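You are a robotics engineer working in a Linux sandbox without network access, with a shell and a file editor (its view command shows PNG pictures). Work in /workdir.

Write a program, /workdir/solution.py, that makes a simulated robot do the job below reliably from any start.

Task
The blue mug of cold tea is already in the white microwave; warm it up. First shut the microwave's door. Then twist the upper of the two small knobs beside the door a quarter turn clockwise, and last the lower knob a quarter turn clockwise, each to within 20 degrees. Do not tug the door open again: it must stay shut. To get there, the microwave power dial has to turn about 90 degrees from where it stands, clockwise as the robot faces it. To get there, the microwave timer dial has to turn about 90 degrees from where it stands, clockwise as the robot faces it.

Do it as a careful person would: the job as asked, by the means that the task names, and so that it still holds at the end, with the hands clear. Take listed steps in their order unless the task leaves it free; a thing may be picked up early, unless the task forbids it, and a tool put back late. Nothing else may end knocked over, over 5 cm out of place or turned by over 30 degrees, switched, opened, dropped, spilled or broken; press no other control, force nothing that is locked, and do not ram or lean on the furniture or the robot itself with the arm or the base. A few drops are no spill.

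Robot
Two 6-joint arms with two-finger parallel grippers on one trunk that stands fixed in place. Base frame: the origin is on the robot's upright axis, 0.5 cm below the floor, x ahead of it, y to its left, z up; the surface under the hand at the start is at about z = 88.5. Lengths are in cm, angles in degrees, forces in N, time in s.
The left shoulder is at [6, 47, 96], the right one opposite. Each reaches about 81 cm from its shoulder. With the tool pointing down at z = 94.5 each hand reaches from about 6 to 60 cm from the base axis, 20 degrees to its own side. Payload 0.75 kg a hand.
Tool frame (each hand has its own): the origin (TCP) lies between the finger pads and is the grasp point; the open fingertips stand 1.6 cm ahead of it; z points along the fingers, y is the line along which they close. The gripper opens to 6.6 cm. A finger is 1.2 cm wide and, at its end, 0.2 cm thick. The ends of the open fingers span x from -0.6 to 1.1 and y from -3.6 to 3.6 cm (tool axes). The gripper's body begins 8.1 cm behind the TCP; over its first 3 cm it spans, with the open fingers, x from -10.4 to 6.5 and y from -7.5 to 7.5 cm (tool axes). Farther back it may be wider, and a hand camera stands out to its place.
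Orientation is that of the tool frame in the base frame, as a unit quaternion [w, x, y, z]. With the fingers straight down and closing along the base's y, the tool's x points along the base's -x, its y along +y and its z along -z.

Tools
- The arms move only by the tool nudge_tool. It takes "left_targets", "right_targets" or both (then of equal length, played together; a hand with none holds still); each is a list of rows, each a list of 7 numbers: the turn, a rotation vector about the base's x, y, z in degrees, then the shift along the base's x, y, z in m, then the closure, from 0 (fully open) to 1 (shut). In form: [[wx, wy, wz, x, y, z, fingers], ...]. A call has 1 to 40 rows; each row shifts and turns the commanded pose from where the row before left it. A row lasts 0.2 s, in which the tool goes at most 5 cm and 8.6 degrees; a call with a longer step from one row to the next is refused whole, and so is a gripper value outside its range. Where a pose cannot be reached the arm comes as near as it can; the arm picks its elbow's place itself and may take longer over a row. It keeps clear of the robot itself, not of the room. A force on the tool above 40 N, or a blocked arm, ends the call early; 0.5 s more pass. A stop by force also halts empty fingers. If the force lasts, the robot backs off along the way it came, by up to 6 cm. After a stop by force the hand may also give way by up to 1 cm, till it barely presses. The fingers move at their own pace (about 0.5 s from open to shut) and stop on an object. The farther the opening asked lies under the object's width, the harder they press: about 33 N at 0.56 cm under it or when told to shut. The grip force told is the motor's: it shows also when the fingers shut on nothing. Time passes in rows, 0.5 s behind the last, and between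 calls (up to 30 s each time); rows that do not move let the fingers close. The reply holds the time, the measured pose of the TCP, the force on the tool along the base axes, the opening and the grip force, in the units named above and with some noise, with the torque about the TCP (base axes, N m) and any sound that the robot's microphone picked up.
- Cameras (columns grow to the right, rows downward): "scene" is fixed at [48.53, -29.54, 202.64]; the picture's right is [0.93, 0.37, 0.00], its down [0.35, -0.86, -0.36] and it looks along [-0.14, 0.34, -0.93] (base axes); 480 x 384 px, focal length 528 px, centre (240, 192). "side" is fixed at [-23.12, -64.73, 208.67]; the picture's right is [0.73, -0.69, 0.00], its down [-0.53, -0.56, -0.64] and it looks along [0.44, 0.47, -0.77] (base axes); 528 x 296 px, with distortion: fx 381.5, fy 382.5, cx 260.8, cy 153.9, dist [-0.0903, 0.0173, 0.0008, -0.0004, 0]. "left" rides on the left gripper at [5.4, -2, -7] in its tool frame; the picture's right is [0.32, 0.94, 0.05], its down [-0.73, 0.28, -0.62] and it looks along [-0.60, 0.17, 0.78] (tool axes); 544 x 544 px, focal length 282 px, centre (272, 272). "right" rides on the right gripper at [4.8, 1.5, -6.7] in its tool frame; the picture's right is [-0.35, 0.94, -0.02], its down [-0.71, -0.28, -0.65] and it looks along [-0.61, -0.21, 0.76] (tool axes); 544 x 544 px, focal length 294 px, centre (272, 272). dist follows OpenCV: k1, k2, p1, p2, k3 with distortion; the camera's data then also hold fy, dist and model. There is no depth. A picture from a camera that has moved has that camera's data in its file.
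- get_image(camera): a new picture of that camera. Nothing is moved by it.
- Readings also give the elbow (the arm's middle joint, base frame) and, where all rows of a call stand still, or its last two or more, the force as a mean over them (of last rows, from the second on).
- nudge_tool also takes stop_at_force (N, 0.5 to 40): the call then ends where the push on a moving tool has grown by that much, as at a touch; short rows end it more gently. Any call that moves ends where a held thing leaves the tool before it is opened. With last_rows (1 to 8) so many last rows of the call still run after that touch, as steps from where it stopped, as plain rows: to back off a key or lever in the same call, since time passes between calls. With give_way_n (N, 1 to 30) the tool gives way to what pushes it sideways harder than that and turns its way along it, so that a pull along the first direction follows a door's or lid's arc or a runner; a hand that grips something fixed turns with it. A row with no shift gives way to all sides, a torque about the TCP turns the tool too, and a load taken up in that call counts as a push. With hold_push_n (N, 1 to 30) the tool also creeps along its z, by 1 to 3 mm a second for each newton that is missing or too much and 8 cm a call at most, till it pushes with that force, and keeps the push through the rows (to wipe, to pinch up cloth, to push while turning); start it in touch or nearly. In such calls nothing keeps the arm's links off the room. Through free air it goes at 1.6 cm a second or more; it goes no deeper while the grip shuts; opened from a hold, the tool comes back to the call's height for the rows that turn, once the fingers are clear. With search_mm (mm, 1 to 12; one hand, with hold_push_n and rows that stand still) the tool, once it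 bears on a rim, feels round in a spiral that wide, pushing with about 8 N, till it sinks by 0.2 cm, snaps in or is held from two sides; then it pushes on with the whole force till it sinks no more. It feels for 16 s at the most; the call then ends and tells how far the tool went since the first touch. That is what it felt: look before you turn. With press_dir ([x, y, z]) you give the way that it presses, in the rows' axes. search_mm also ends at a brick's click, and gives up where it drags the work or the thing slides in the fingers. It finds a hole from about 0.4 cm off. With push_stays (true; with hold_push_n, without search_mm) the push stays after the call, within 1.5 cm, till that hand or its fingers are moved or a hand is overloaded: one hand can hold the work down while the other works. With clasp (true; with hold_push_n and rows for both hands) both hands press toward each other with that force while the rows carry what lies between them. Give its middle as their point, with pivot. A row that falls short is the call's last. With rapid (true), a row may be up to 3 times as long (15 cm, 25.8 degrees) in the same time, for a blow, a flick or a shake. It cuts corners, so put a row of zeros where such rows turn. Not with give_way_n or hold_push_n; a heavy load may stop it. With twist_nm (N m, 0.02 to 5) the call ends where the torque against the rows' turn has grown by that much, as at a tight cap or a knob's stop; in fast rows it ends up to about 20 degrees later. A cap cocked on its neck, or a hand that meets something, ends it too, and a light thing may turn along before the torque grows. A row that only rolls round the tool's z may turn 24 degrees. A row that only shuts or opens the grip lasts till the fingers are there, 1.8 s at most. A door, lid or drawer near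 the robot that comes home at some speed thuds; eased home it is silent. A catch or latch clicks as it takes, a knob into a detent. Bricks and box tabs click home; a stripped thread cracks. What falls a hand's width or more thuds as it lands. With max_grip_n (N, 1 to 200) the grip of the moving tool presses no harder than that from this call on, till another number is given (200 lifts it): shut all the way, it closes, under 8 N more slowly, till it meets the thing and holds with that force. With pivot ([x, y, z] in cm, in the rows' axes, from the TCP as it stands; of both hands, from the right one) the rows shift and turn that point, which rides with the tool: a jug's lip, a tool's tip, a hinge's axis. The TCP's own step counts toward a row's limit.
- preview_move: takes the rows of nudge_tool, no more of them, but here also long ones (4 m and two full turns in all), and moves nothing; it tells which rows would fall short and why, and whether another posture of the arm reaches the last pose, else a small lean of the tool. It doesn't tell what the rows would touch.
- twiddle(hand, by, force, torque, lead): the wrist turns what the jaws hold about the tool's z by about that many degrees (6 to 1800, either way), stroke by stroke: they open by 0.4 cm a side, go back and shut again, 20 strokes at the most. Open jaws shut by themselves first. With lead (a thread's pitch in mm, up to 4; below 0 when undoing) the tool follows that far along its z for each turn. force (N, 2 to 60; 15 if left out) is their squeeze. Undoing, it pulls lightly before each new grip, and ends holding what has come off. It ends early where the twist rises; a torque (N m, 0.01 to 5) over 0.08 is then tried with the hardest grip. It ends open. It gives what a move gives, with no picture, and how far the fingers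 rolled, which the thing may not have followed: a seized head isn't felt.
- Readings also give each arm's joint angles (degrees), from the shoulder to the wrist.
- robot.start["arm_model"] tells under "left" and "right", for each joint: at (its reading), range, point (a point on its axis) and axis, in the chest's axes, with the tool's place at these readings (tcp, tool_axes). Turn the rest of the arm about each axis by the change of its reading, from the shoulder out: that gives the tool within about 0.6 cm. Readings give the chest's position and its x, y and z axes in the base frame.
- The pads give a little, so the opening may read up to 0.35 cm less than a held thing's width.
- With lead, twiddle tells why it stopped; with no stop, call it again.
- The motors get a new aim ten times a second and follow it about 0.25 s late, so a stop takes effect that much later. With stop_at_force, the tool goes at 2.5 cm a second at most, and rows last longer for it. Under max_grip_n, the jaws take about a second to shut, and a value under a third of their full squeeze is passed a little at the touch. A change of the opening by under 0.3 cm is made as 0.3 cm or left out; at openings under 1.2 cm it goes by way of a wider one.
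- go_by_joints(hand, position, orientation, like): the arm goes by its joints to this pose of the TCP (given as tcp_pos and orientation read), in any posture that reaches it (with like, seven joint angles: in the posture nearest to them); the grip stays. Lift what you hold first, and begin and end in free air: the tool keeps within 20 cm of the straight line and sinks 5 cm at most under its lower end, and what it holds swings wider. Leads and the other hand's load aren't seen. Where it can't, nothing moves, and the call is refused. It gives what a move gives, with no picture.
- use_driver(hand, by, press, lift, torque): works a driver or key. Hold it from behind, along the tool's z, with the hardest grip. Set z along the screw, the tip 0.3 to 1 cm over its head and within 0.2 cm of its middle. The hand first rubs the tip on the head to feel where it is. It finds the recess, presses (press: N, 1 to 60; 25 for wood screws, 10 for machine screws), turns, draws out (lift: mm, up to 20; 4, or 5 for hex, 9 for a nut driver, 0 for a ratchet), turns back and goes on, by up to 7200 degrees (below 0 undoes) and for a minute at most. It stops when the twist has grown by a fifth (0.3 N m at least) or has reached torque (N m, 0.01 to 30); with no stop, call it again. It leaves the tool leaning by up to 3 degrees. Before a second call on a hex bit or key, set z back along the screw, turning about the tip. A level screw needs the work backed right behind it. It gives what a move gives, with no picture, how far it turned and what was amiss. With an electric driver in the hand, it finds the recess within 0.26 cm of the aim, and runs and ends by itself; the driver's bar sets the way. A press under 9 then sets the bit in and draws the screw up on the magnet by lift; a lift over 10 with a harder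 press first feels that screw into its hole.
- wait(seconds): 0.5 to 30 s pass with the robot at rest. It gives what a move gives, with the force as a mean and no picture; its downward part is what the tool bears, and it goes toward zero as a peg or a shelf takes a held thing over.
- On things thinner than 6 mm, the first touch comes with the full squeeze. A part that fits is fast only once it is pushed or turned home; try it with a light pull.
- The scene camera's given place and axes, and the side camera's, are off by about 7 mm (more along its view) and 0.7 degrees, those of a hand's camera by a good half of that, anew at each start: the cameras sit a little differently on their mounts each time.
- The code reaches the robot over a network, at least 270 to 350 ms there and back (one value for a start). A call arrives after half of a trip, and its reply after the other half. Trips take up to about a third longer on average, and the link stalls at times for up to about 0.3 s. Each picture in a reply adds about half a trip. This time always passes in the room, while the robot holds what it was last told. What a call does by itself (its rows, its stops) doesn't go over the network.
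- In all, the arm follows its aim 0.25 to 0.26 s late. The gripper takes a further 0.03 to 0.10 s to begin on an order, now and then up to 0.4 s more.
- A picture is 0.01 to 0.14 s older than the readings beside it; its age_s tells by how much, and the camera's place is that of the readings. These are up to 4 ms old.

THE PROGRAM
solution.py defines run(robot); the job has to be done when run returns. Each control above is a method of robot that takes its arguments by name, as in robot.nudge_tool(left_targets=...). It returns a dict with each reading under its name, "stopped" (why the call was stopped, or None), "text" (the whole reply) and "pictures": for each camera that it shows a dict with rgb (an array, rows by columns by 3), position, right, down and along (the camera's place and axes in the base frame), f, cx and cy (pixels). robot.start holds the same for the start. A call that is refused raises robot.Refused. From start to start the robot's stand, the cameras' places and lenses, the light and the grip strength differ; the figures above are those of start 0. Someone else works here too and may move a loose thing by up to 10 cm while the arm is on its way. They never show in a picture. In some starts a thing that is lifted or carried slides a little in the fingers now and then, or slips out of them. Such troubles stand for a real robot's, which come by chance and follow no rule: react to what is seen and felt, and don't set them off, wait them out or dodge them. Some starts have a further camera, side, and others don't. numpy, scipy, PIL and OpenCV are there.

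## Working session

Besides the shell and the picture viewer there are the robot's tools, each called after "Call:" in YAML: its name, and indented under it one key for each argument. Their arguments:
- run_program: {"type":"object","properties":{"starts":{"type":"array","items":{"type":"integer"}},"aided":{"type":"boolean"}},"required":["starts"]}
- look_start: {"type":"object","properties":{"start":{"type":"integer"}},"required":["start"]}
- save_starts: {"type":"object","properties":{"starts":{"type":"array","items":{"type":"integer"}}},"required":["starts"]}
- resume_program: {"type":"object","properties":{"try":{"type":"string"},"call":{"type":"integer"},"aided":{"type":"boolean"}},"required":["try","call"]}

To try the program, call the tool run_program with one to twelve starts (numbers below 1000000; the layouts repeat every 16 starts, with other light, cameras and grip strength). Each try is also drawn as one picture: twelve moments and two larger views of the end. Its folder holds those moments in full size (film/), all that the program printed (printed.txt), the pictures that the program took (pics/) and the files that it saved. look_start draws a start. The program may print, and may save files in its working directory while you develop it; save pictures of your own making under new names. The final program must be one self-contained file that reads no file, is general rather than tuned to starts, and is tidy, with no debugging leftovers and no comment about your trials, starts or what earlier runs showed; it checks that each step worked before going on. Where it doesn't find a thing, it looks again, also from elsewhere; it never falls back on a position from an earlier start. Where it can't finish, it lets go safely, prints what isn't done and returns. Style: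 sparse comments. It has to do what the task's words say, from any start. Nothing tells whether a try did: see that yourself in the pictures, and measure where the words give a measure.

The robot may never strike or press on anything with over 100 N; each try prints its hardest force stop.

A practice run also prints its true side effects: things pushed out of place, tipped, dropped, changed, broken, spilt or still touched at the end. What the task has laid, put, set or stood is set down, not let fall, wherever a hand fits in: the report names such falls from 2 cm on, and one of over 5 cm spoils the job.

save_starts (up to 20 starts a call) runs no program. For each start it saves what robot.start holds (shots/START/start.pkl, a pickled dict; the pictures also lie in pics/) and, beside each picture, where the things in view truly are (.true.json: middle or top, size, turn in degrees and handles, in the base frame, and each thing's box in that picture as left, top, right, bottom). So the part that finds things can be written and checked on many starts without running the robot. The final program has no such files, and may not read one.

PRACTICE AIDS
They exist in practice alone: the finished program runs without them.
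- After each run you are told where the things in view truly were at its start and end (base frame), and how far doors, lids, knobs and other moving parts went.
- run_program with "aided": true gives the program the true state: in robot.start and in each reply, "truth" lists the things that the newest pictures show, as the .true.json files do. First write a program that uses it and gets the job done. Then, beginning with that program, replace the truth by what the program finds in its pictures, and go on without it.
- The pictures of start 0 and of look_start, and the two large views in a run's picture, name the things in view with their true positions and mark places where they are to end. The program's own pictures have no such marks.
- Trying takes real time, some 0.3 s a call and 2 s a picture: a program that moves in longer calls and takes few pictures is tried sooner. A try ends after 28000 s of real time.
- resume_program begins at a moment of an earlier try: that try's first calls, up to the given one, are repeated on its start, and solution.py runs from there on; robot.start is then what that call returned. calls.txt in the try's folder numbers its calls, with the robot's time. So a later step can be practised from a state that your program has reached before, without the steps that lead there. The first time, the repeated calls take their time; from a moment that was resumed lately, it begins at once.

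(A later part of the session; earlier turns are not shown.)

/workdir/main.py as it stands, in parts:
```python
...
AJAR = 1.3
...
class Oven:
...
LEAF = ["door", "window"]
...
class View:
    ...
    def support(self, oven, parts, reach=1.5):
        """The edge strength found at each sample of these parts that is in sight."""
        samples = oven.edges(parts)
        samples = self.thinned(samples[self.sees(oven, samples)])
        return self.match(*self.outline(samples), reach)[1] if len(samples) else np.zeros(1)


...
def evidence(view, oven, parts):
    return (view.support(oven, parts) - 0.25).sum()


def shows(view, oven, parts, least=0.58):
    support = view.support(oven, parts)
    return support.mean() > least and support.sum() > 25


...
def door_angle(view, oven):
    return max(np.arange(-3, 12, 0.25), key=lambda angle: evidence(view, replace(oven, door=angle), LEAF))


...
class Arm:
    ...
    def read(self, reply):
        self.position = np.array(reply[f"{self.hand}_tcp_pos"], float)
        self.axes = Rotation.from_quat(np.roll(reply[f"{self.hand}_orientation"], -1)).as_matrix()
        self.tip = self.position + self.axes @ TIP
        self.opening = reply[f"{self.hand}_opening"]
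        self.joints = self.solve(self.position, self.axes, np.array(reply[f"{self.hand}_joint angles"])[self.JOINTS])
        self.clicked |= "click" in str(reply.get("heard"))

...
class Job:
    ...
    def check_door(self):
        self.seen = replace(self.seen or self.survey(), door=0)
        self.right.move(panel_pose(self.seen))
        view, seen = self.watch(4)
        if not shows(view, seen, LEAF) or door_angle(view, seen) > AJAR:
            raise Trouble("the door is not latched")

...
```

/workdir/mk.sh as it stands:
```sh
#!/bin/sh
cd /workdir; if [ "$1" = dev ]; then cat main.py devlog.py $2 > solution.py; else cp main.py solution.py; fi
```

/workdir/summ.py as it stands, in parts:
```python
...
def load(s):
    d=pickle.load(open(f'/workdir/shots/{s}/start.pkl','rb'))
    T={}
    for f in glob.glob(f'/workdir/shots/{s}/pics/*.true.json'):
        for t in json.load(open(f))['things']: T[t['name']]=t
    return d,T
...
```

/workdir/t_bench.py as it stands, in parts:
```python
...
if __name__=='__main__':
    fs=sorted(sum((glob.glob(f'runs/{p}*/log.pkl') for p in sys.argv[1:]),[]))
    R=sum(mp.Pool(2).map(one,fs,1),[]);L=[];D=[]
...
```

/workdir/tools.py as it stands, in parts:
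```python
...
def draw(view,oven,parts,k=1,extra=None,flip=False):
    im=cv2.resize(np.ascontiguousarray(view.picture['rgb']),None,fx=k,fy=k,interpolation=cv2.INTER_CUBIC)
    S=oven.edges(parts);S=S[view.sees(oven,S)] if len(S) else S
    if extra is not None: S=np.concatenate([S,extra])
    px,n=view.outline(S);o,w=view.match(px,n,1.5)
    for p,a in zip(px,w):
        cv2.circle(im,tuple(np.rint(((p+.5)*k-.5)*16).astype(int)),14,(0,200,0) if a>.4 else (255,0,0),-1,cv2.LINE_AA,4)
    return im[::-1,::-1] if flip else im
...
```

Call:
run_program:
  starts: [100,107]

```text
start 100: the program ran to its end; ended at 238 s after 100 calls; force stops 0; side effects: none; picture: runs/014_start100/film.png
truly, at the start (base frame, cm): microwave door middle [45.5, 25.4, 103.1], turned to 70.9 degrees (shut 0.0, open 100.0); microwave power dial middle [57.7, -8.7, 108.5], turned to 0.0 degrees (shut 0.0, open 180.0); microwave timer dial middle [57.7, -8.7, 98.7], turned to -0.0 degrees (shut 0.0, open 300.0); muslin tea bundle middle [35.4, -40.9, 89.1]
truly, at the end (base frame, cm): microwave door middle [62.0, 14.0, 103.1], turned to 0.0 degrees (shut 0.0, open 100.0); microwave power dial middle [57.7, -8.7, 108.5], turned to 86.0 degrees (shut 0.0, open 180.0); microwave timer dial middle [57.7, -8.7, 98.7], turned to 85.6 degrees (shut 0.0, open 300.0); muslin tea bundle middle [35.4, -40.9, 89.1]
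truly, parts that move: microwave door turns from 0 (shut) to 100 (open) degrees: 70.9 at the start, 0 to 70.9 on the way, 0 at the end; microwave power dial turns from 0 (shut) to 180 (open) degrees: 0 at the start, 0 to 86 on the way, 86 at the end; microwave timer dial turns from 0 (shut) to 300 (open) degrees: -0 at the start, -0 to 89.2 on the way, 85.6 at the end; aroma diffuser power switch turns from -28 (shut) to 28 (open) degrees: -28 at the start, -28 to -28 on the way, -28 at the end; microwave turntable turns from 0 (shut) to 90 (open) degrees: 0 at the start, 0 to 366.3 on the way, 366.3 at the end
The door is shut and both knobs have had their quarter turn.

start 107: the program ran to its end; ended at 250 s after 105 calls; force stops 0; side effects: none; picture: runs/014_start107/film.png
truly, at the start (base frame, cm): microwave door middle [44.8, 29.8, 102.5], turned to 79.1 degrees (shut 0.0, open 100.0); microwave power dial middle [59.7, -5.9, 107.9], turned to 0.0 degrees (shut 0.0, open 180.0); microwave timer dial middle [59.7, -5.9, 98.2], turned to -0.0 degrees (shut 0.0, open 300.0); muslin tea bundle middle [39.3, -39.3, 88.5]
truly, at the end (base frame, cm): microwave door middle [62.7, 17.1, 102.5], turned to -0.0 degrees (shut 0.0, open 100.0); microwave power dial middle [59.7, -5.9, 107.9], turned to 97.7 degrees (shut 0.0, open 180.0); microwave timer dial middle [59.7, -5.9, 98.2], turned to 86.3 degrees (shut 0.0, open 300.0); muslin tea bundle middle [39.3, -39.3, 88.5]
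truly, parts that move: microwave door turns from 0 (shut) to 100 (open) degrees: 79.1 at the start, -0 to 79.1 on the way, -0 at the end; microwave power dial turns from 0 (shut) to 180 (open) degrees: 0 at the start, 0 to 97.7 on the way, 97.7 at the end; microwave timer dial turns from 0 (shut) to 300 (open) degrees: -0 at the start, -0 to 89.7 on the way, 86.3 at the end; microwave turntable turns from 0 (shut) to 90 (open) degrees: 0 at the start, 0 to 360.4 on the way, 360.4 at the end
The door is shut and both knobs have had their quarter turn.
```

```bash
cd /workdir && grep -n -E "TROUBLE|found|door|fin |click" runs/014_start100/log.txt | cut -c1-170; grep -n -E "TROUBLE|found|door|fin |click" runs/014_start107/log.txt | cut -c1-170
```

```text
2:found [ 62.07 30.94 101.96] 70.88 0.77/113 0.91/155
44:TROUBLE ('the door is not latched',)
52:found [ 61.92 31.04 102.46] 7.76 0.78/94 0.94/110
80:43 nu l 1 97.3 [59.29, 7.24, 113.49] F [-29 19 -2] Tx 0.17 o 0.0 25.2 [ 42 24 71 -68 19 72] click
90:door 0.25
108:fin 0 3 -2.0
120:fin 0 2 50.0
121:TROUBLE ('the knob did not follow the fingers',)
129:found [ 61.82 31.11 102.65] 0.0 0.77/91 0.94/88
135:door 0.25
153:fin 0 3 48.0
155:80 nu r 8 192.6 [56.47, -7.89, 108.78] F [ 0 -1 0] Tx -0.15 o 3.85 32.9 [ 53 34 74 -102 57 74] click
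165:fin 0 2 88.0
178:fin 1 3 2.0
190:fin 1 2 88.0
196:door 0.25
2:found [ 61.59 33.76 101.81] 79.37 0.80/137 0.92/33
44:door 1.75
45:TROUBLE ('the door is not latched',)
53:found [ 61.5 34.37 102.83] 6.71 0.72/96 0.88/73
82:44 nu l 1 101.0 [59.83, 8.6, 113.16] F [-29 16 -2] Tx 0.21 o 0.0 17.4 [ 40 23 74 -71 16 74] click
92:door 0.25
110:fin 0 3 6.0
122:fin 0 2 46.0
123:TROUBLE ('the knob did not follow the fingers',)
131:found [ 61.65 34.35 102.67] 0.19 0.81/101 0.77/57
137:door -0.25
163:fin 0 5 44.0
165:85 nu r 10 204.5 [59.61, -7.33, 107.44] F [4 7 1] Tx 0.07 o 3.86 23.9 [ 50 39 65 -99 54 85] click
175:fin 0 2 96.0
188:fin 1 3 2.0
200:fin 1 2 88.0
206:door 0.0
```

View /workdir/runs/014_start100/film.png

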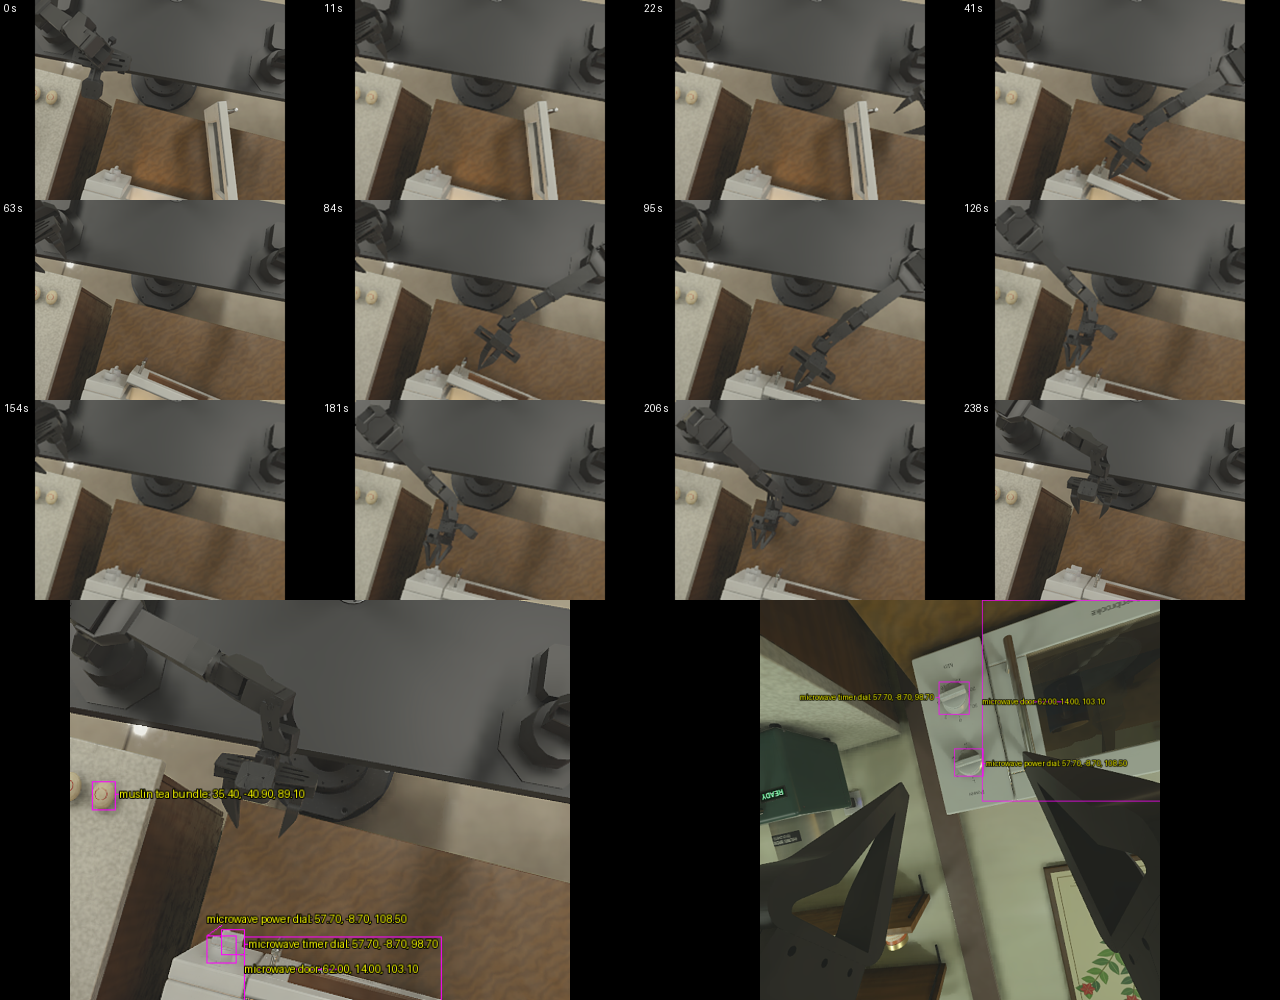

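```bash
cd /workdir && cat tools.py | head -80; sed -n 38,46p runs/014_start107/log.txt | cut -c1-200; sed -n 38,46p runs/014_start100/log.txt | cut -c1-200
```

```text
from geo import *
import main as V
def draw(view,oven,parts,k=1,extra=None,flip=False):
    im=cv2.resize(np.ascontiguousarray(view.picture['rgb']),None,fx=k,fy=k,interpolation=cv2.INTER_CUBIC)
    S=oven.edges(parts);S=S[view.sees(oven,S)] if len(S) else S
    if extra is not None: S=np.concatenate([S,extra])
    px,n=view.outline(S);o,w=view.match(px,n,1.5)
    for p,a in zip(px,w):
        cv2.circle(im,tuple(np.rint(((p+.5)*k-.5)*16).astype(int)),14,(0,200,0) if a>.4 else (255,0,0),-1,cv2.LINE_AA,4)
    return im[::-1,::-1] if flip else im
def yawof(o): return np.degrees(np.arctan2(o.axes[1,0],o.axes[0,0]))
19 nu r 14 54.2 [39.97, -6.92, 111.64] F [ -6 -16 -7] Tx 0.22 o 6.61 0.1 [ 66 15 76 -54 70 77]
err [-0.41 -0.43 -0.09] [-0.1 -0.8 0.4]
20 pic right []
mount [ 0.17 0.13 -0.6 ]
track tip [-19.83 -40.16 9.84] jump [-0.06 -0. -0.05] [ 0. 0.1 -0. ] sup 0.83/166 0.64/48 0.80/54
track tip [-19.83 -40.16 9.84] jump [0.58 0.42 0.93] [ 0. 1.8 -0.6] sup 0.83/166 0.64/48 0.80/54
door 1.75
TROUBLE ('the door is not latched',)
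21 nu r 7 61.4 [34.39, -6.09, 113.74] F [ 2 2 -7] Tx 0.27 o 6.61 0.0 [ 74 14 73 -54 80 77]
19 nu r 13 51.3 [37.53, -7.86, 111.8] F [ -6 -17 -6] Tx 0.22 o 6.61 0.0 [ 69 14 78 -55 75 81]
err [-0.53 -0.53 -0.16] [-0.3 -0.7 0.6]
20 pic right []
mount [-0.67 -0.16 0.39]
track tip [-20.01 -41.23 8.4 ] jump [ 0.09 -0.05 0.13] [-0.1 -0.3 -0.1] sup 0.87/158 0.41/24 0.79/53
track tip [-20.01 -41.23 8.4 ] jump [ 0.48 -0.51 -0.43] [-2.1 -2.6 0.6] sup 0.87/158 0.41/24 0.79/53
TROUBLE ('the door is not latched',)
21 nu r 7 58.5 [32.16, -6.64, 114.33] F [ 1 -1 -9] Tx 0.22 o 6.61 0.0 [ 77 14 72 -55 85 80]
err [ 0.4 0.83 -1.42] [-1.7 0.2 -0.1]
```

```bash
cd /workdir && cat > t_door.py <<'E'
from tools import *
import pickle,glob,sys
from dataclasses import replace
ims=[]
for d in sorted(glob.glob('runs/01[1-9]_*')):
    try: L,TR=pickle.load(open(d+'/log.pkl','rb'))
    except Exception: continue
    for i,pic,free,o0,o1,parts,about,slack in TR:
        if slack==4 and L[i][1].get('camera')=='right':
            v=V.View(pic);v.free=free;o=V.Oven(**o1)
            A=np.arange(-3,12,1.0)
            print(d[5:],i,V.door_angle(v,o),'ev',' '.join('%3d'%V.evidence(v,replace(o,door=a),V.LEAF) for a in A),'| mean',' '.join('%2d'%(100*v.support(replace(o,door=a),V.LEAF).mean()) for a in A))
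            if d.endswith('014_start107') and len(ims)<3:
                ims.append(draw(v,o,V.CASE+V.LEAF,flip=True))
                if len(ims)==1: ims.append(draw(v,replace(o,door=6.7),V.CASE+V.LEAF,flip=True))
cv2.imwrite('v.png',np.hstack(ims)[...,::-1])
E
python3 t_door.py
```

```text
012_start103 33 0.0 ev  42  49  70 108  95  73  41  29  34  29  25   9  -4  -4  -4 | mean 58 63 79 96 88 73 52 47 50 47 44 32 21 20 21
012_start103 72 0.75 ev  31  33  49  73  72  54  32  23  22  17  10  -5  -5  -4  -7 | mean 54 57 72 95 81 68 55 48 47 43 37 18 18 18 15
012_start97 30 -0.25 ev  26  33  40  71  67  52  23  12  12  11  12  11  -5  -2   0 | mean 55 63 73 93 88 77 48 37 39 38 40 39 17 21 24
012_start97 71 0.0 ev  21  15  28  39  26  20  20   5  16  16   9  -5  -3  -1  -1 | mean 61 51 76 93 74 57 59 34 56 58 45 14 16 20 20
012_start98 32 0.25 ev  16  20  16  46  26  16  11   7  10  10   0 -10 -12 -10  -7 | mean 49 56 50 95 65 46 40 34 39 41 26  7  3  5 10
012_start98 63 0.5 ev  14  22  18  49  45  22  14   8  10   9   9 -10 -12 -10 -10 | mean 46 58 52 94 74 49 42 35 40 38 39  8  5  7  8
012_start99 32 0.0 ev  15  13  17  51  27  24  13   5  13  10   9  -1   0   3   0 | mean 47 44 49 97 71 59 44 33 45 40 39 21 25 30 23
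012_start99 74 0.0 ev  -7  -1  16  59  42  28  12  -4   6   5   3   5  -7  -2  -1 | mean 13 22 48 97 76 60 40 17 34 33 30 33 13 19 22
012_start99 98 0.25 ev  27  39  51  87  75  56  25  15  21  17  17  13  -4  -2  -1 | mean 50 62 74 92 82 67 44 38 42 39 40 36 21 22 23
013_start104 29 0.25 ev  21  28  25  53  36  36  13   8  10   8   7 -10  -8  -4  -3 | mean 51 60 59 96 74 66 40 35 38 36 34  8 12 17 18
013_start104 60 0.5 ev  29  34  51  71  75  56  23  19  18  15  14  -7  -7  -7  -2 | mean 53 59 75 95 84 69 45 42 41 38 38 18 18 17 22
013_start105 27 0.0 ev  29  37  40  72  70  43  26  23  21  19  16   5  -4  -9  -6 | mean 60 70 73 95 91 66 50 48 47 49 46 32 18 11 15
013_start105 62 -0.25 ev  10  15  23  45  38  27   8   1   6   8   7   4  -3  -2   0 | mean 45 56 74 95 84 69 39 27 39 44 44 35 16 17 23
013_start106 30 0.25 ev   8   5  22  49  32  25  13   9  11  11  11  -4  -3  -1   0 | mean 37 33 58 97 72 55 44 38 42 44 43 17 18 21 23
013_start106 65 -0.25 ev  25  29  30  73  61  48  18   6  12  12  13  13  -4  -4  -6 | mean 54 61 61 93 80 69 41 31 39 39 41 41 19 19 16
013_start108 27 0.75 ev  29  22  42  42  42  26  25   9  22  21  20  -1  -1  -3  -4 | mean 71 61 94 96 78 58 65 40 61 60 57 22 22 18 16
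013_start108 66 -0.5 ev  21  22  22  32  19   4  18   4  16  16  -4  -6  -3  -7  -3 | mean 69 70 72 94 84 39 60 33 58 61 15  7 15  5 15
013_start110 29 -0.25 ev  16  18  30  51  41  20  15   7  15  17  15  -3  -2  -1   0 | mean 55 59 80 91 79 52 46 37 52 55 52 18 21 21 23
013_start110 64 0.25 ev  20  15  15  31  15  17  18   8  18  16  -3  -6  -6  -5  -3 | mean 67 58 58 92 73 57 61 43 64 61 16  9  7  7 13
013_start113 31 0.25 ev  19  17  29  76  65  48  22  13  22  20  19   9   0  -3  -1 | mean 46 44 58 95 86 71 46 40 52 52 52 40 23 19 21
013_start113 64 0.25 ev   6  16  21  41  43  19  15   5  11  11  10  -5  -7  -6  -6 | mean 36 51 61 96 81 51 51 35 48 48 47 12  7 10  7
014_start100 20 2.0 ev   9   9   1   9  11  33  24  11  -1   5  27  24  22   4   0 | mean 40 39 26 40 43 69 66 45 21 35 74 71 68 34 23
014_start100 47 0.25 ev  17  18  28  44  43  22  11   7  12  11  11  -3  -2   0  -1 | mean 52 53 69 95 79 54 43 38 45 45 46 19 20 26 22
014_start100 69 0.25 ev  11  15  26  56  49  27  10   2   8   8   9   0  -3  -2   0 | mean 42 49 66 95 87 61 38 29 40 41 43 23 18 20 23
014_start100 100 0.25 ev  24  27  37  69  65  48  19  15  13  14  15  10  -7  -7  -7 | mean 54 58 72 94 88 71 44 40 41 42 43 37 15 15 14
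014_start107 20 1.75 ev  17   9  14  29  31  41  22  18  19  27  38  12   3   5   1 | mean 47 37 44 64 65 74 51 47 49 61 76 43 30 33 26
014_start107 48 0.25 ev  33  39  38  56  50  36  25  24  23  22  17   0  -1  -4  -4 | mean 64 73 70 95 87 65 54 53 52 53 47 23 22 17 17
014_start107 70 -0.25 ev  26  32  33  55  49  32  19   9  14  14  15  -6  -5  -3   0 | mean 57 64 67 94 86 56 47 36 42 44 44 16 17 20 24
014_start107 105 0.0 ev  23  28  23  45  30  23  22  17  21  21  11  -9  -5  -7  -3 | mean 61 67 61 95 74 58 57 51 60 61 44  8 13  9 16
```

View /workdir/v.png

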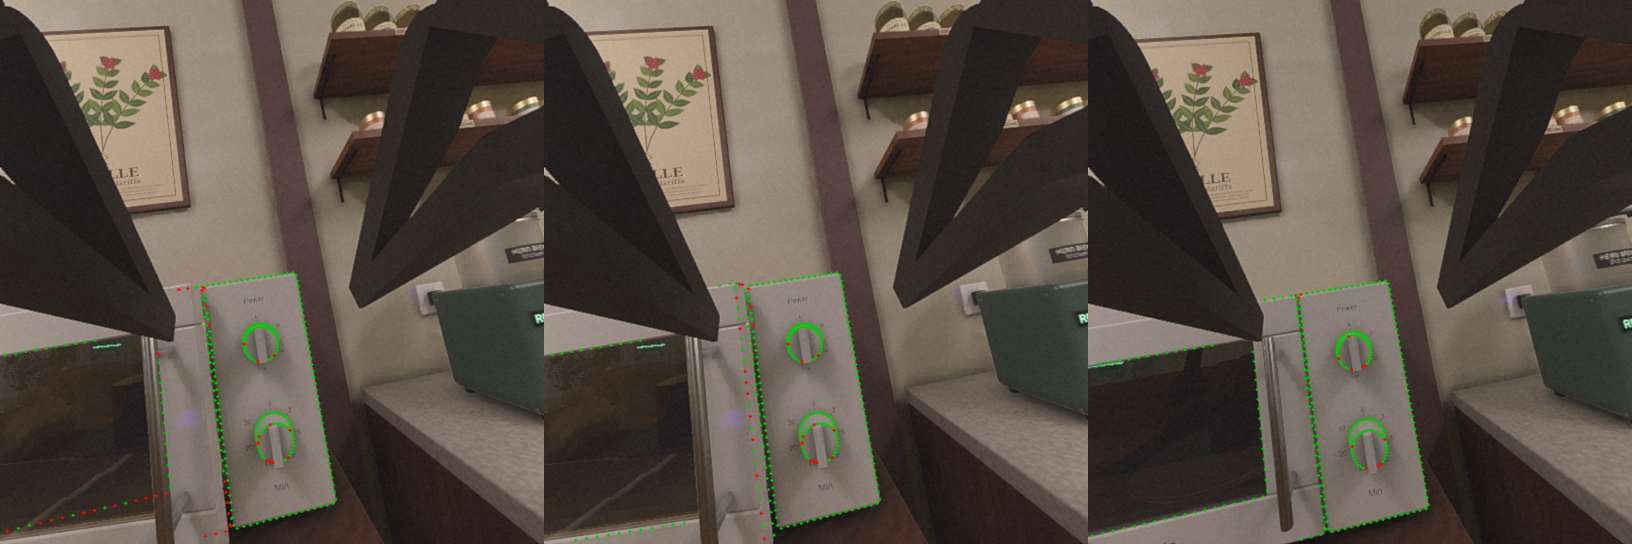

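```bash
cd /workdir && python3 - <<'E'
s=open('main.py').read()
def rep(a,b):
    global s
    assert s.count(a)==1,(a,s.count(a))
    s=s.replace(a,b)
rep("""        if not shows(view, seen, LEAF) or door_angle(view, seen) > AJAR:
""","""        if not shows(view, seen, LEAF, 0.7 if self.left.clicked else 0.85) or door_angle(view, seen) > AJAR:
""")
open('main.py','w').write(s)
E
cat > hook2.py <<'E'

_out=Job.outlooks
def _o(s):
    for v,t in _out(s):
        if t>1: yield v,t
Job.outlooks=_o
E
./mk.sh dev hook2.py
```

```text
(no output)
```

Call:
run_program:
  starts: [109,111]

```text
start 109: the program ran to its end; ended at 165 s after 69 calls; force stops 0; side effects: none; picture: runs/015_start109/film.png
truly, at the start (base frame, cm): microwave door middle [46.6, 28.4, 104.0], turned to 78.0 degrees (shut 0.0, open 100.0); microwave power dial middle [58.5, -8.1, 109.3], turned to 0.0 degrees (shut 0.0, open 180.0); microwave timer dial middle [58.5, -8.1, 99.6], turned to -0.0 degrees (shut 0.0, open 300.0); muslin tea bundle middle [34.9, -46.7, 90.0]; muslin tea bundle middle [35.5, -39.7, 90.0]; tea mug middle [30.3, -64.7, 93.4], turned 154.0 degrees; herb brewer nozzle needle middle [56.4, -58.7, 103.7], slid to -0.0 (shut 0.0, open 0.3); herb brewer brew key middle [61.4, -65.2, 104.7], slid to -0.0 (shut 0.0, open 0.3); bar jug middle [30.2, -83.1, 95.9], turned -40.0 degrees; herb brewer lid middle [71.6, -60.1, 122.6], turned to -0.0 degrees (shut 0.0, open 98.0)
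truly, at the end (base frame, cm): microwave door middle [63.4, 14.6, 104.0], turned to -0.0 degrees (shut 0.0, open 100.0); microwave power dial middle [58.5, -8.1, 109.3], turned to 90.3 degrees (shut 0.0, open 180.0); microwave timer dial middle [58.5, -8.1, 99.6], turned to 86.0 degrees (shut 0.0, open 300.0); muslin tea bundle middle [35.5, -39.7, 90.0]
truly, parts that move: microwave door turns from 0 (shut) to 100 (open) degrees: 78 at the start, -0 to 78 on the way, -0 at the end; microwave power dial turns from 0 (shut) to 180 (open) degrees: 0 at the start, 0 to 90.3 on the way, 90.3 at the end; microwave timer dial turns from 0 (shut) to 300 (open) degrees: -0 at the start, -0 to 89.4 on the way, 86 at the end; herb brewer nozzle needle slides from 0 (shut) to 3 (open) mm: -0 at the start, -0 to -0 on the way, -0 at the end; herb brewer brew key slides from 0 (shut) to 3 (open) mm: -0 at the start, -0 to -0 on the way, -0 at the end; herb brewer lid turns from 0 (shut) to 98 (open) degrees: -0 at the start, -0 to -0 on the way, -0 at the end; aroma diffuser power switch turns from -28 (shut) to 28 (open) degrees: -28 at the start, -28 to -28 on the way, -28 at the end; microwave turntable turns from 0 (shut) to 90 (open) degrees: 0 at the start, 0 to 361.7 on the way, 361.7 at the end
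The door is shut and both knobs have had their quarter turn.

start 111: the program ran to its end; ended at 162 s after 61 calls; force stops 0; side effects: none; picture: runs/015_start111/film.png
truly, at the start (base frame, cm): microwave door middle [44.7, 33.8, 104.2], turned to 96.0 degrees (shut 0.0, open 100.0); microwave power dial middle [60.2, -6.9, 109.6], turned to 0.0 degrees (shut 0.0, open 180.0); microwave timer dial middle [60.2, -6.9, 99.9], turned to -0.0 degrees (shut 0.0, open 300.0); muslin tea bundle middle [39.8, -40.4, 90.2]
truly, at the end (base frame, cm): microwave door middle [63.2, 16.0, 104.2], turned to -0.0 degrees (shut 0.0, open 100.0); microwave power dial middle [60.2, -6.9, 109.6], turned to 90.0 degrees (shut 0.0, open 180.0); microwave timer dial middle [60.2, -6.9, 99.9], turned to 85.7 degrees (shut 0.0, open 300.0); muslin tea bundle middle [39.8, -40.4, 90.2]
truly, parts that move: microwave door turns from 0 (shut) to 100 (open) degrees: 96 at the start, -0 to 96 on the way, -0 at the end; microwave power dial turns from 0 (shut) to 180 (open) degrees: 0 at the start, 0 to 90 on the way, 90 at the end; microwave timer dial turns from 0 (shut) to 300 (open) degrees: -0 at the start, -0 to 89.3 on the way, 85.7 at the end; aroma diffuser power switch turns from -28 (shut) to 28 (open) degrees: -28 at the start, -28 to -28 on the way, -28 at the end; aroma diffuser lid turns from 0 (shut) to 98 (open) degrees: -0 at the start, -0 to -0 on the way, -0 at the end; microwave turntable turns from 0 (shut) to 90 (open) degrees: 0 at the start, 0 to 369.3 on the way, 369.3 at the end
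The door is shut and both knobs have had their quarter turn.
```

```bash
cd /workdir && ./mk.sh dev
```

```text
(no output)
```

Call:
run_program:
  starts: [112,114,115,116,117,118,119,120,121,122,123,124]

```text
start 112: the program ran to its end; ended at 151 s after 63 calls; force stops 0; side effects: none; picture: runs/016_start112/film.png
truly, at the start (base frame, cm): microwave door middle [46.0, 28.8, 103.8], turned to 86.7 degrees (shut 0.0, open 100.0); microwave power dial middle [60.3, -9.5, 109.2], turned to 0.0 degrees (shut 0.0, open 180.0); microwave timer dial middle [60.3, -9.5, 99.5], turned to -0.0 degrees (shut 0.0, open 300.0); muslin tea bundle middle [38.8, -49.4, 89.8]; tea mug middle [33.4, -62.0, 93.3], turned -164.0 degrees; muslin tea bundle middle [39.0, -42.4, 89.8]; herb brewer nozzle needle middle [60.9, -60.2, 103.5], slid to -0.0 (shut 0.0, open 0.3); bar jug middle [45.9, -81.7, 95.8], turned -64.0 degrees; herb brewer brew key middle [66.3, -66.4, 104.5], slid to -0.0 (shut 0.0, open 0.3)
truly, at the end (base frame, cm): microwave door middle [63.9, 13.4, 103.8], turned to 0.0 degrees (shut 0.0, open 100.0); microwave power dial middle [60.3, -9.5, 109.2], turned to 89.7 degrees (shut 0.0, open 180.0); microwave timer dial middle [60.3, -9.5, 99.5], turned to 85.6 degrees (shut 0.0, open 300.0); muslin tea bundle middle [39.0, -42.4, 89.8]
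truly, parts that move: microwave door turns from 0 (shut) to 100 (open) degrees: 86.7 at the start, 0 to 86.7 on the way, 0 at the end; microwave power dial turns from 0 (shut) to 180 (open) degrees: 0 at the start, 0 to 89.7 on the way, 89.7 at the end; microwave timer dial turns from 0 (shut) to 300 (open) degrees: -0 at the start, -0 to 89.4 on the way, 85.6 at the end; herb brewer nozzle needle slides from 0 (shut) to 3 (open) mm: -0 at the start, -0 to -0 on the way, -0 at the end; herb brewer brew key slides from 0 (shut) to 3 (open) mm: -0 at the start, -0 to -0 on the way, -0 at the end; aroma diffuser power switch turns from -28 (shut) to 28 (open) degrees: -28 at the start, -28 to -28 on the way, -28 at the end; microwave turntable turns from 0 (shut) to 90 (open) degrees: 0 at the start, 0 to 387.1 on the way, 387.1 at the end
The door is shut and both knobs have had their quarter turn.

start 114: the program ran to its end; ended at 148 s after 64 calls; force stops 0; side effects: none; picture: runs/016_start114/film.png
truly, at the start (base frame, cm): microwave door middle [43.4, 31.8, 102.7], turned to 77.9 degrees (shut 0.0, open 100.0); microwave power dial middle [58.7, -3.4, 108.1], turned to 0.0 degrees (shut 0.0, open 180.0); microwave timer dial middle [58.7, -3.4, 98.4], turned to -0.0 degrees (shut 0.0, open 300.0); tea mug middle [35.5, -58.8, 92.2], turned -143.0 degrees; muslin tea bundle middle [38.7, -44.1, 88.7]; muslin tea bundle middle [38.7, -37.1, 88.7]; herb brewer nozzle needle middle [61.3, -54.0, 102.4], slid to -0.0 (shut 0.0, open 0.3); bar jug middle [38.5, -79.1, 94.7], turned -120.0 degrees; herb brewer brew key middle [66.9, -60.0, 103.4], slid to -0.0 (shut 0.0, open 0.3)
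truly, at the end (base frame, cm): microwave door middle [61.4, 19.6, 102.7], turned to -0.0 degrees (shut 0.0, open 100.0); microwave power dial middle [58.7, -3.4, 108.1], turned to 91.5 degrees (shut 0.0, open 180.0); microwave timer dial middle [58.7, -3.4, 98.4], turned to 86.2 degrees (shut 0.0, open 300.0); muslin tea bundle middle [38.7, -37.1, 88.7]
truly, parts that move: microwave door turns from 0 (shut) to 100 (open) degrees: 77.9 at the start, -0 to 77.9 on the way, -0 at the end; microwave power dial turns from 0 (shut) to 180 (open) degrees: 0 at the start, 0 to 91.5 on the way, 91.5 at the end; microwave timer dial turns from 0 (shut) to 300 (open) degrees: -0 at the start, -0 to 89.8 on the way, 86.2 at the end; herb brewer nozzle needle slides from 0 (shut) to 3 (open) mm: -0 at the start, -0 to -0 on the way, -0 at the end; herb brewer brew key slides from 0 (shut) to 3 (open) mm: -0 at the start, -0 to -0 on the way, -0 at the end; microwave turntable turns from 0 (shut) to 90 (open) degrees: 0 at the start, 0 to 368.3 on the way, 368.3 at the end
The door is shut and both knobs have had their quarter turn.

start 115: the program ran to its end; ended at 148 s after 61 calls; force stops 0; side effects: none; picture: runs/016_start115/film.png
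truly, at the start (base frame, cm): microwave door middle [44.7, 22.5, 103.6], turned to 78.8 degrees (shut 0.0, open 100.0); microwave power dial middle [60.8, -12.5, 108.9], turned to 0.0 degrees (shut 0.0, open 180.0); microwave timer dial middle [60.8, -12.5, 99.2], turned to -0.0 degrees (shut 0.0, open 300.0)
truly, at the end (base frame, cm): microwave door middle [63.0, 10.5, 103.6], turned to 0.0 degrees (shut 0.0, open 100.0); microwave power dial middle [60.8, -12.5, 108.9], turned to 91.1 degrees (shut 0.0, open 180.0); microwave timer dial middle [60.8, -12.5, 99.2], turned to 86.2 degrees (shut 0.0, open 300.0)
truly, parts that move: microwave door turns from 0 (shut) to 100 (open) degrees: 78.8 at the start, 0 to 78.8 on the way, 0 at the end; microwave power dial turns from 0 (shut) to 180 (open) degrees: 0 at the start, 0 to 91.1 on the way, 91.1 at the end; microwave timer dial turns from 0 (shut) to 300 (open) degrees: -0 at the start, -0 to 90 on the way, 86.2 at the end; aroma diffuser power switch turns from -28 (shut) to 28 (open) degrees: -28 at the start, -28 to -28 on the way, -28 at the end; microwave turntable turns from 0 (shut) to 90 (open) degrees: 0 at the start, 0 to 381.8 on the way, 381.8 at the end
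The door is shut and both knobs have had their quarter turn.

start 116: the program ran to its end; ended at 151 s after 63 calls; force stops 0; side effects: none; picture: runs/016_start116/film.png
truly, at the start (base frame, cm): microwave door middle [45.5, 25.4, 103.1], turned to 70.9 degrees (shut 0.0, open 100.0); microwave power dial middle [57.7, -8.7, 108.5], turned to 0.0 degrees (shut 0.0, open 180.0); microwave timer dial middle [57.7, -8.7, 98.7], turned to -0.0 degrees (shut 0.0, open 300.0); muslin tea bundle middle [35.0, -47.9, 89.1]; muslin tea bundle middle [35.4, -40.9, 89.1]; herb brewer nozzle needle middle [56.8, -59.4, 102.8], slid to -0.0 (shut 0.0, open 0.3); tea mug middle [40.3, -66.8, 92.6], turned 135.0 degrees; herb brewer brew key middle [62.0, -65.8, 103.8], slid to -0.0 (shut 0.0, open 0.3); bar jug middle [42.1, -83.1, 95.1], turned -40.0 degrees
truly, at the end (base frame, cm): microwave door middle [62.0, 14.0, 103.1], turned to -0.0 degrees (shut 0.0, open 100.0); microwave power dial middle [57.7, -8.7, 108.5], turned to 90.6 degrees (shut 0.0, open 180.0); microwave timer dial middle [57.7, -8.7, 98.7], turned to 85.4 degrees (shut 0.0, open 300.0); muslin tea bundle middle [35.4, -40.9, 89.1]
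truly, parts that move: microwave door turns from 0 (shut) to 100 (open) degrees: 70.9 at the start, -0 to 70.9 on the way, -0 at the end; microwave power dial turns from 0 (shut) to 180 (open) degrees: 0 at the start, 0 to 90.6 on the way, 90.6 at the end; microwave timer dial turns from 0 (shut) to 300 (open) degrees: -0 at the start, -0 to 89 on the way, 85.4 at the end; herb brewer nozzle needle slides from 0 (shut) to 3 (open) mm: -0 at the start, -0 to -0 on the way, -0 at the end; herb brewer brew key slides from 0 (shut) to 3 (open) mm: -0 at the start, -0 to -0 on the way, -0 at the end; aroma diffuser power switch turns from -28 (shut) to 28 (open) degrees: -28 at the start, -28 to -28 on the way, -28 at the end; microwave turntable turns from 0 (shut) to 90 (open) degrees: 0 at the start, 0 to 379.8 on the way, 379.8 at the end
The door is shut and both knobs have had their quarter turn.

start 117: the program ran to its end; ended at 154 s after 65 calls; force stops 0; side effects: none; picture: runs/016_start117/film.png
truly, at the start (base frame, cm): microwave door middle [48.5, 28.3, 104.1], turned to 77.7 degrees (shut 0.0, open 100.0); microwave power dial middle [62.6, -7.2, 109.4], turned to 0.0 degrees (shut 0.0, open 180.0); microwave timer dial middle [62.6, -7.2, 99.7], turned to -0.0 degrees (shut 0.0, open 300.0); muslin tea bundle middle [41.6, -40.3, 90.0]
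truly, at the end (base frame, cm): microwave door middle [66.1, 15.6, 104.1], turned to -0.0 degrees (shut 0.0, open 100.0); microwave power dial middle [62.6, -7.2, 109.4], turned to 90.8 degrees (shut 0.0, open 180.0); microwave timer dial middle [62.6, -7.2, 99.7], turned to 86.3 degrees (shut 0.0, open 300.0); muslin tea bundle middle [41.6, -40.3, 90.0]
truly, parts that move: microwave door turns from 0 (shut) to 100 (open) degrees: 77.7 at the start, -0 to 77.7 on the way, -0 at the end; microwave power dial turns from 0 (shut) to 180 (open) degrees: 0 at the start, 0 to 90.8 on the way, 90.8 at the end; microwave timer dial turns from 0 (shut) to 300 (open) degrees: -0 at the start, -0 to 90 on the way, 86.3 at the end; aroma diffuser power switch turns from -28 (shut) to 28 (open) degrees: -28 at the start, -28 to -28 on the way, -28 at the end; microwave turntable turns from 0 (shut) to 90 (open) degrees: 0 at the start, 0 to 374.5 on the way, 374.5 at the end
The door is shut and both knobs have had their quarter turn.

start 118: the program ran to its end; ended at 148 s after 66 calls; force stops 0; side effects: none; picture: runs/016_start118/film.png
truly, at the start (base frame, cm): microwave door middle [37.7, 18.9, 103.9], turned to 67.2 degrees (shut 0.0, open 100.0); microwave power dial middle [55.2, -11.5, 109.3], turned to 0.0 degrees (shut 0.0, open 180.0); microwave timer dial middle [55.2, -11.5, 99.6], turned to -0.0 degrees (shut 0.0, open 300.0); aroma diffuser power switch middle [56.2, 44.9, 93.4], turned to -28.0 degrees (shut -28.0, open 28.0); aroma diffuser lid middle [65.8, 51.5, 105.5], turned to -0.0 degrees (shut 0.0, open 98.0); aroma diffuser middle [66.0, 51.5, 96.8], turned -83.0 degrees
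truly, at the end (base frame, cm): microwave door middle [55.3, 11.7, 103.9], turned to -0.0 degrees (shut 0.0, open 100.0); microwave power dial middle [55.2, -11.5, 109.3], turned to 90.8 degrees (shut 0.0, open 180.0); microwave timer dial middle [55.2, -11.5, 99.6], turned to 86.0 degrees (shut 0.0, open 300.0); muslin tea bundle middle [39.1, -47.2, 89.9]; aroma diffuser lid middle [65.8, 51.5, 105.5], turned to -0.0 degrees (shut 0.0, open 98.0)
truly, parts that move: microwave door turns from 0 (shut) to 100 (open) degrees: 67.2 at the start, -0 to 67.2 on the way, -0 at the end; microwave power dial turns from 0 (shut) to 180 (open) degrees: 0 at the start, 0 to 90.8 on the way, 90.8 at the end; microwave timer dial turns from 0 (shut) to 300 (open) degrees: -0 at the start, -0 to 89.6 on the way, 86 at the end; aroma diffuser power switch turns from -28 (shut) to 28 (open) degrees: -28 at the start, -28 to -28 on the way, -28 at the end; aroma diffuser lid turns from 0 (shut) to 98 (open) degrees: -0 at the start, -0 to -0 on the way, -0 at the end; microwave turntable turns from 0 (shut) to 90 (open) degrees: 0 at the start, 0 to 371.6 on the way, 371.6 at the end
The door is shut and both knobs have had their quarter turn.

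start 119: the program ran to its end; ended at 154 s after 65 calls; force stops 0; side effects: none; picture: runs/016_start119/film.png
truly, at the start (base frame, cm): microwave door middle [40.0, 33.8, 103.3], turned to 73.3 degrees (shut 0.0, open 100.0); microwave power dial middle [56.4, 0.7, 108.6], turned to 0.0 degrees (shut 0.0, open 180.0); microwave timer dial middle [56.4, 0.7, 98.9], turned to -0.0 degrees (shut 0.0, open 300.0); tea mug middle [41.2, -52.7, 92.7], turned 128.0 degrees; muslin tea bundle middle [38.4, -40.9, 89.2]; muslin tea bundle middle [38.1, -33.9, 89.2]; herb brewer nozzle needle middle [61.4, -49.8, 103.0], slid to -0.0 (shut 0.0, open 0.3); herb brewer brew key middle [67.3, -55.5, 104.0], slid to -0.0 (shut 0.0, open 0.3); bar jug middle [46.2, -81.3, 95.2], turned -83.0 degrees
truly, at the end (base frame, cm): microwave door middle [58.0, 23.8, 103.3], turned to -0.0 degrees (shut 0.0, open 100.0); microwave power dial middle [56.4, 0.7, 108.6], turned to 89.6 degrees (shut 0.0, open 180.0); microwave timer dial middle [56.4, 0.7, 98.9], turned to 86.0 degrees (shut 0.0, open 300.0); muslin tea bundle middle [38.1, -33.9, 89.2]
truly, parts that move: microwave door turns from 0 (shut) to 100 (open) degrees: 73.3 at the start, -0 to 73.3 on the way, -0 at the end; microwave power dial turns from 0 (shut) to 180 (open) degrees: 0 at the start, 0 to 89.6 on the way, 89.6 at the end; microwave timer dial turns from 0 (shut) to 300 (open) degrees: -0 at the start, -0 to 89.6 on the way, 86 at the end; herb brewer nozzle needle slides from 0 (shut) to 3 (open) mm: -0 at the start, -0 to -0 on the way, -0 at the end; herb brewer brew key slides from 0 (shut) to 3 (open) mm: -0 at the start, -0 to -0 on the way, -0 at the end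; aroma diffuser power switch turns from -28 (shut) to 28 (open) degrees: -28 at the start, -28 to -28 on the way, -28 at the end; microwave turntable turns from 0 (shut) to 90 (open) degrees: 0 at the start, 0 to 389.4 on the way, 389.4 at the end
The door is shut and both knobs have had their quarter turn.

start 120: the program ran to its end; ended at 159 s after 63 calls; force stops 0; side effects: none; picture: runs/016_start120/film.png
truly, at the start (base frame, cm): microwave door middle [44.2, 32.1, 103.2], turned to 96.7 degrees (shut 0.0, open 100.0); microwave power dial middle [56.6, -9.8, 108.5], turned to 0.0 degrees (shut 0.0, open 180.0); microwave timer dial middle [56.6, -9.8, 98.8], turned to -0.0 degrees (shut 0.0, open 300.0); muslin tea bundle middle [33.8, -41.7, 89.1]; muslin tea bundle middle [33.2, -48.6, 89.1]
truly, at the end (base frame, cm): microwave door middle [61.2, 12.8, 103.2], turned to -0.0 degrees (shut 0.0, open 100.0); microwave power dial middle [56.6, -9.8, 108.5], turned to 89.6 degrees (shut 0.0, open 180.0); microwave timer dial middle [56.6, -9.8, 98.8], turned to 85.9 degrees (shut 0.0, open 300.0); muslin tea bundle middle [33.8, -41.7, 89.1]
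truly, parts that move: microwave door turns from 0 (shut) to 100 (open) degrees: 96.7 at the start, -0 to 96.7 on the way, -0 at the end; microwave power dial turns from 0 (shut) to 180 (open) degrees: 0 at the start, 0 to 89.6 on the way, 89.6 at the end; microwave timer dial turns from 0 (shut) to 300 (open) degrees: -0 at the start, -0 to 89.7 on the way, 85.9 at the end; microwave turntable turns from 0 (shut) to 90 (open) degrees: 0 at the start, 0 to 384.1 on the way, 384.1 at the end
The door is shut and both knobs have had their quarter turn.

start 121: the program ran to its end; ended at 145 s after 60 calls; force stops 1, the hardest at 40 N; side effects: none; picture: runs/016_start121/film.png
truly, at the start (base frame, cm): microwave door middle [50.3, 21.8, 102.7], turned to 55.8 degrees (shut 0.0, open 100.0); microwave power dial middle [59.3, -8.6, 108.0], turned to 0.0 degrees (shut 0.0, open 180.0); microwave timer dial middle [59.3, -8.6, 98.3], turned to -0.0 degrees (shut 0.0, open 300.0); tea mug middle [31.2, -57.4, 92.1], turned 116.0 degrees; muslin tea bundle middle [35.1, -46.9, 88.6]; muslin tea bundle middle [35.8, -40.0, 88.6]; herb brewer nozzle needle middle [56.4, -59.2, 102.4], slid to -0.0 (shut 0.0, open 0.3); herb brewer brew key middle [61.4, -65.8, 103.4], slid to -0.0 (shut 0.0, open 0.3); bar jug middle [37.4, -81.8, 94.6], turned -111.0 degrees; herb brewer lid middle [71.6, -60.8, 121.2], turned to -0.0 degrees (shut 0.0, open 98.0)
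truly, at the end (base frame, cm): microwave door middle [64.4, 14.0, 102.7], turned to -0.0 degrees (shut 0.0, open 100.0); microwave power dial middle [59.3, -8.6, 108.0], turned to 90.3 degrees (shut 0.0, open 180.0); microwave timer dial middle [59.3, -8.6, 98.3], turned to 85.8 degrees (shut 0.0, open 300.0); muslin tea bundle middle [35.8, -40.0, 88.6]
truly, parts that move: microwave door turns from 0 (shut) to 100 (open) degrees: 55.8 at the start, -0 to 55.8 on the way, -0 at the end; microwave power dial turns from 0 (shut) to 180 (open) degrees: 0 at the start, 0 to 90.3 on the way, 90.3 at the end; microwave timer dial turns from 0 (shut) to 300 (open) degrees: -0 at the start, -0 to 89.4 on the way, 85.8 at the end; herb brewer nozzle needle slides from 0 (shut) to 3 (open) mm: -0 at the start, -0 to -0 on the way, -0 at the end; herb brewer brew key slides from 0 (shut) to 3 (open) mm: -0 at the start, -0 to -0 on the way, -0 at the end; herb brewer lid turns from 0 (shut) to 98 (open) degrees: -0 at the start, -0 to -0 on the way, -0 at the end; microwave turntable turns from 0 (shut) to 90 (open) degrees: 0 at the start, 0 to 375.5 on the way, 375.5 at the end
The door is shut and both knobs have had their quarter turn.

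start 122: the program ran to its end; ended at 149 s after 61 calls; force stops 0; side effects: none; picture: runs/016_start122/film.png
truly, at the start (base frame, cm): microwave door middle [46.7, 29.7, 102.4], turned to 75.1 degrees (shut 0.0, open 100.0); microwave power dial middle [62.8, -4.2, 107.8], turned to 0.0 degrees (shut 0.0, open 180.0); microwave timer dial middle [62.8, -4.2, 98.1], turned to -0.0 degrees (shut 0.0, open 300.0); muslin tea bundle middle [44.1, -45.5, 88.4]; tea mug middle [45.2, -57.2, 91.9], turned -143.0 degrees; muslin tea bundle middle [43.9, -38.5, 88.4]; herb brewer nozzle needle middle [67.0, -54.7, 102.1], slid to -0.0 (shut 0.0, open 0.3)
truly, at the end (base frame, cm): microwave door middle [64.8, 18.9, 102.4], turned to -0.0 degrees (shut 0.0, open 100.0); microwave power dial middle [62.8, -4.2, 107.8], turned to 93.4 degrees (shut 0.0, open 180.0); microwave timer dial middle [62.8, -4.2, 98.1], turned to 87.6 degrees (shut 0.0, open 300.0); muslin tea bundle middle [43.9, -38.5, 88.4]
truly, parts that move: microwave door turns from 0 (shut) to 100 (open) degrees: 75.1 at the start, -0 to 75.1 on the way, -0 at the end; microwave power dial turns from 0 (shut) to 180 (open) degrees: 0 at the start, 0 to 93.4 on the way, 93.4 at the end; microwave timer dial turns from 0 (shut) to 300 (open) degrees: -0 at the start, -0 to 91.2 on the way, 87.6 at the end; herb brewer nozzle needle slides from 0 (shut) to 3 (open) mm: -0 at the start, -0 to -0 on the way, -0 at the end; microwave turntable turns from 0 (shut) to 90 (open) degrees: 0 at the start, 0 to 370.6 on the way, 370.6 at the end
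The door is shut and both knobs have had their quarter turn.

start 123: the program ran to its end; ended at 150 s after 62 calls; force stops 0; side effects: none; picture: runs/016_start123/film.png
truly, at the start (base frame, cm): microwave door middle [44.8, 29.8, 102.5], turned to 79.1 degrees (shut 0.0, open 100.0); microwave power dial middle [59.7, -5.9, 107.9], turned to 0.0 degrees (shut 0.0, open 180.0); microwave timer dial middle [59.7, -5.9, 98.2], turned to -0.0 degrees (shut 0.0, open 300.0); muslin tea bundle middle [39.3, -46.3, 88.5]; muslin tea bundle middle [39.3, -39.3, 88.5]; tea mug middle [44.3, -59.1, 92.0], turned 163.0 degrees; herb brewer nozzle needle middle [61.7, -56.5, 102.2], slid to -0.0 (shut 0.0, open 0.3); bar jug middle [37.6, -77.3, 94.5], turned -41.0 degrees; herb brewer brew key middle [67.2, -62.6, 103.2], slid to -0.0 (shut 0.0, open 0.3)
truly, at the end (base frame, cm): microwave door middle [62.7, 17.1, 102.5], turned to -0.0 degrees (shut 0.0, open 100.0); microwave power dial middle [59.7, -5.9, 107.9], turned to 90.1 degrees (shut 0.0, open 180.0); microwave timer dial middle [59.7, -5.9, 98.2], turned to 85.4 degrees (shut 0.0, open 300.0)
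truly, parts that move: microwave door turns from 0 (shut) to 100 (open) degrees: 79.1 at the start, -0 to 79.1 on the way, -0 at the end; microwave power dial turns from 0 (shut) to 180 (open) degrees: 0 at the start, 0 to 90.1 on the way, 90.1 at the end; microwave timer dial turns from 0 (shut) to 300 (open) degrees: -0 at the start, -0 to 89.2 on the way, 85.4 at the end; herb brewer nozzle needle slides from 0 (shut) to 3 (open) mm: -0 at the start, -0 to -0 on the way, -0 at the end; herb brewer brew key slides from 0 (shut) to 3 (open) mm: -0 at the start, -0 to -0 on the way, -0 at the end; microwave turntable turns from 0 (shut) to 90 (open) degrees: 0 at the start, 0 to 379.5 on the way, 379.5 at the end
The door is shut and both knobs have had their quarter turn.

start 124: the program ran to its end; ended at 153 s after 63 calls; force stops 0; side effects: none; picture: runs/016_start124/film.png
truly, at the start (base frame, cm): microwave door middle [48.1, 18.1, 102.6], turned to 50.0 degrees (shut 0.0, open 100.0); microwave power dial middle [56.9, -10.6, 108.0], turned to 0.0 degrees (shut 0.0, open 180.0); microwave timer dial middle [56.9, -10.6, 98.2], turned to -0.0 degrees (shut 0.0, open 300.0); muslin tea bundle middle [34.3, -42.7, 88.6]
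truly, at the end (base frame, cm): microwave door middle [61.4, 12.0, 102.6], turned to -0.0 degrees (shut 0.0, open 100.0); microwave power dial middle [56.9, -10.6, 108.0], turned to 90.1 degrees (shut 0.0, open 180.0); microwave timer dial middle [56.9, -10.6, 98.2], turned to 86.0 degrees (shut 0.0, open 300.0); muslin tea bundle middle [34.3, -42.7, 88.6]
truly, parts that move: microwave door turns from 0 (shut) to 100 (open) degrees: 50 at the start, -0 to 50 on the way, -0 at the end; microwave power dial turns from 0 (shut) to 180 (open) degrees: 0 at the start, 0 to 90.1 on the way, 90.1 at the end; microwave timer dial turns from 0 (shut) to 300 (open) degrees: -0 at the start, -0 to 89.7 on the way, 86 at the end; microwave turntable turns from 0 (shut) to 90 (open) degrees: 0 at the start, 0 to 376.2 on the way, 376.2 at the end
The door is shut and both knobs have had their quarter turn.
```

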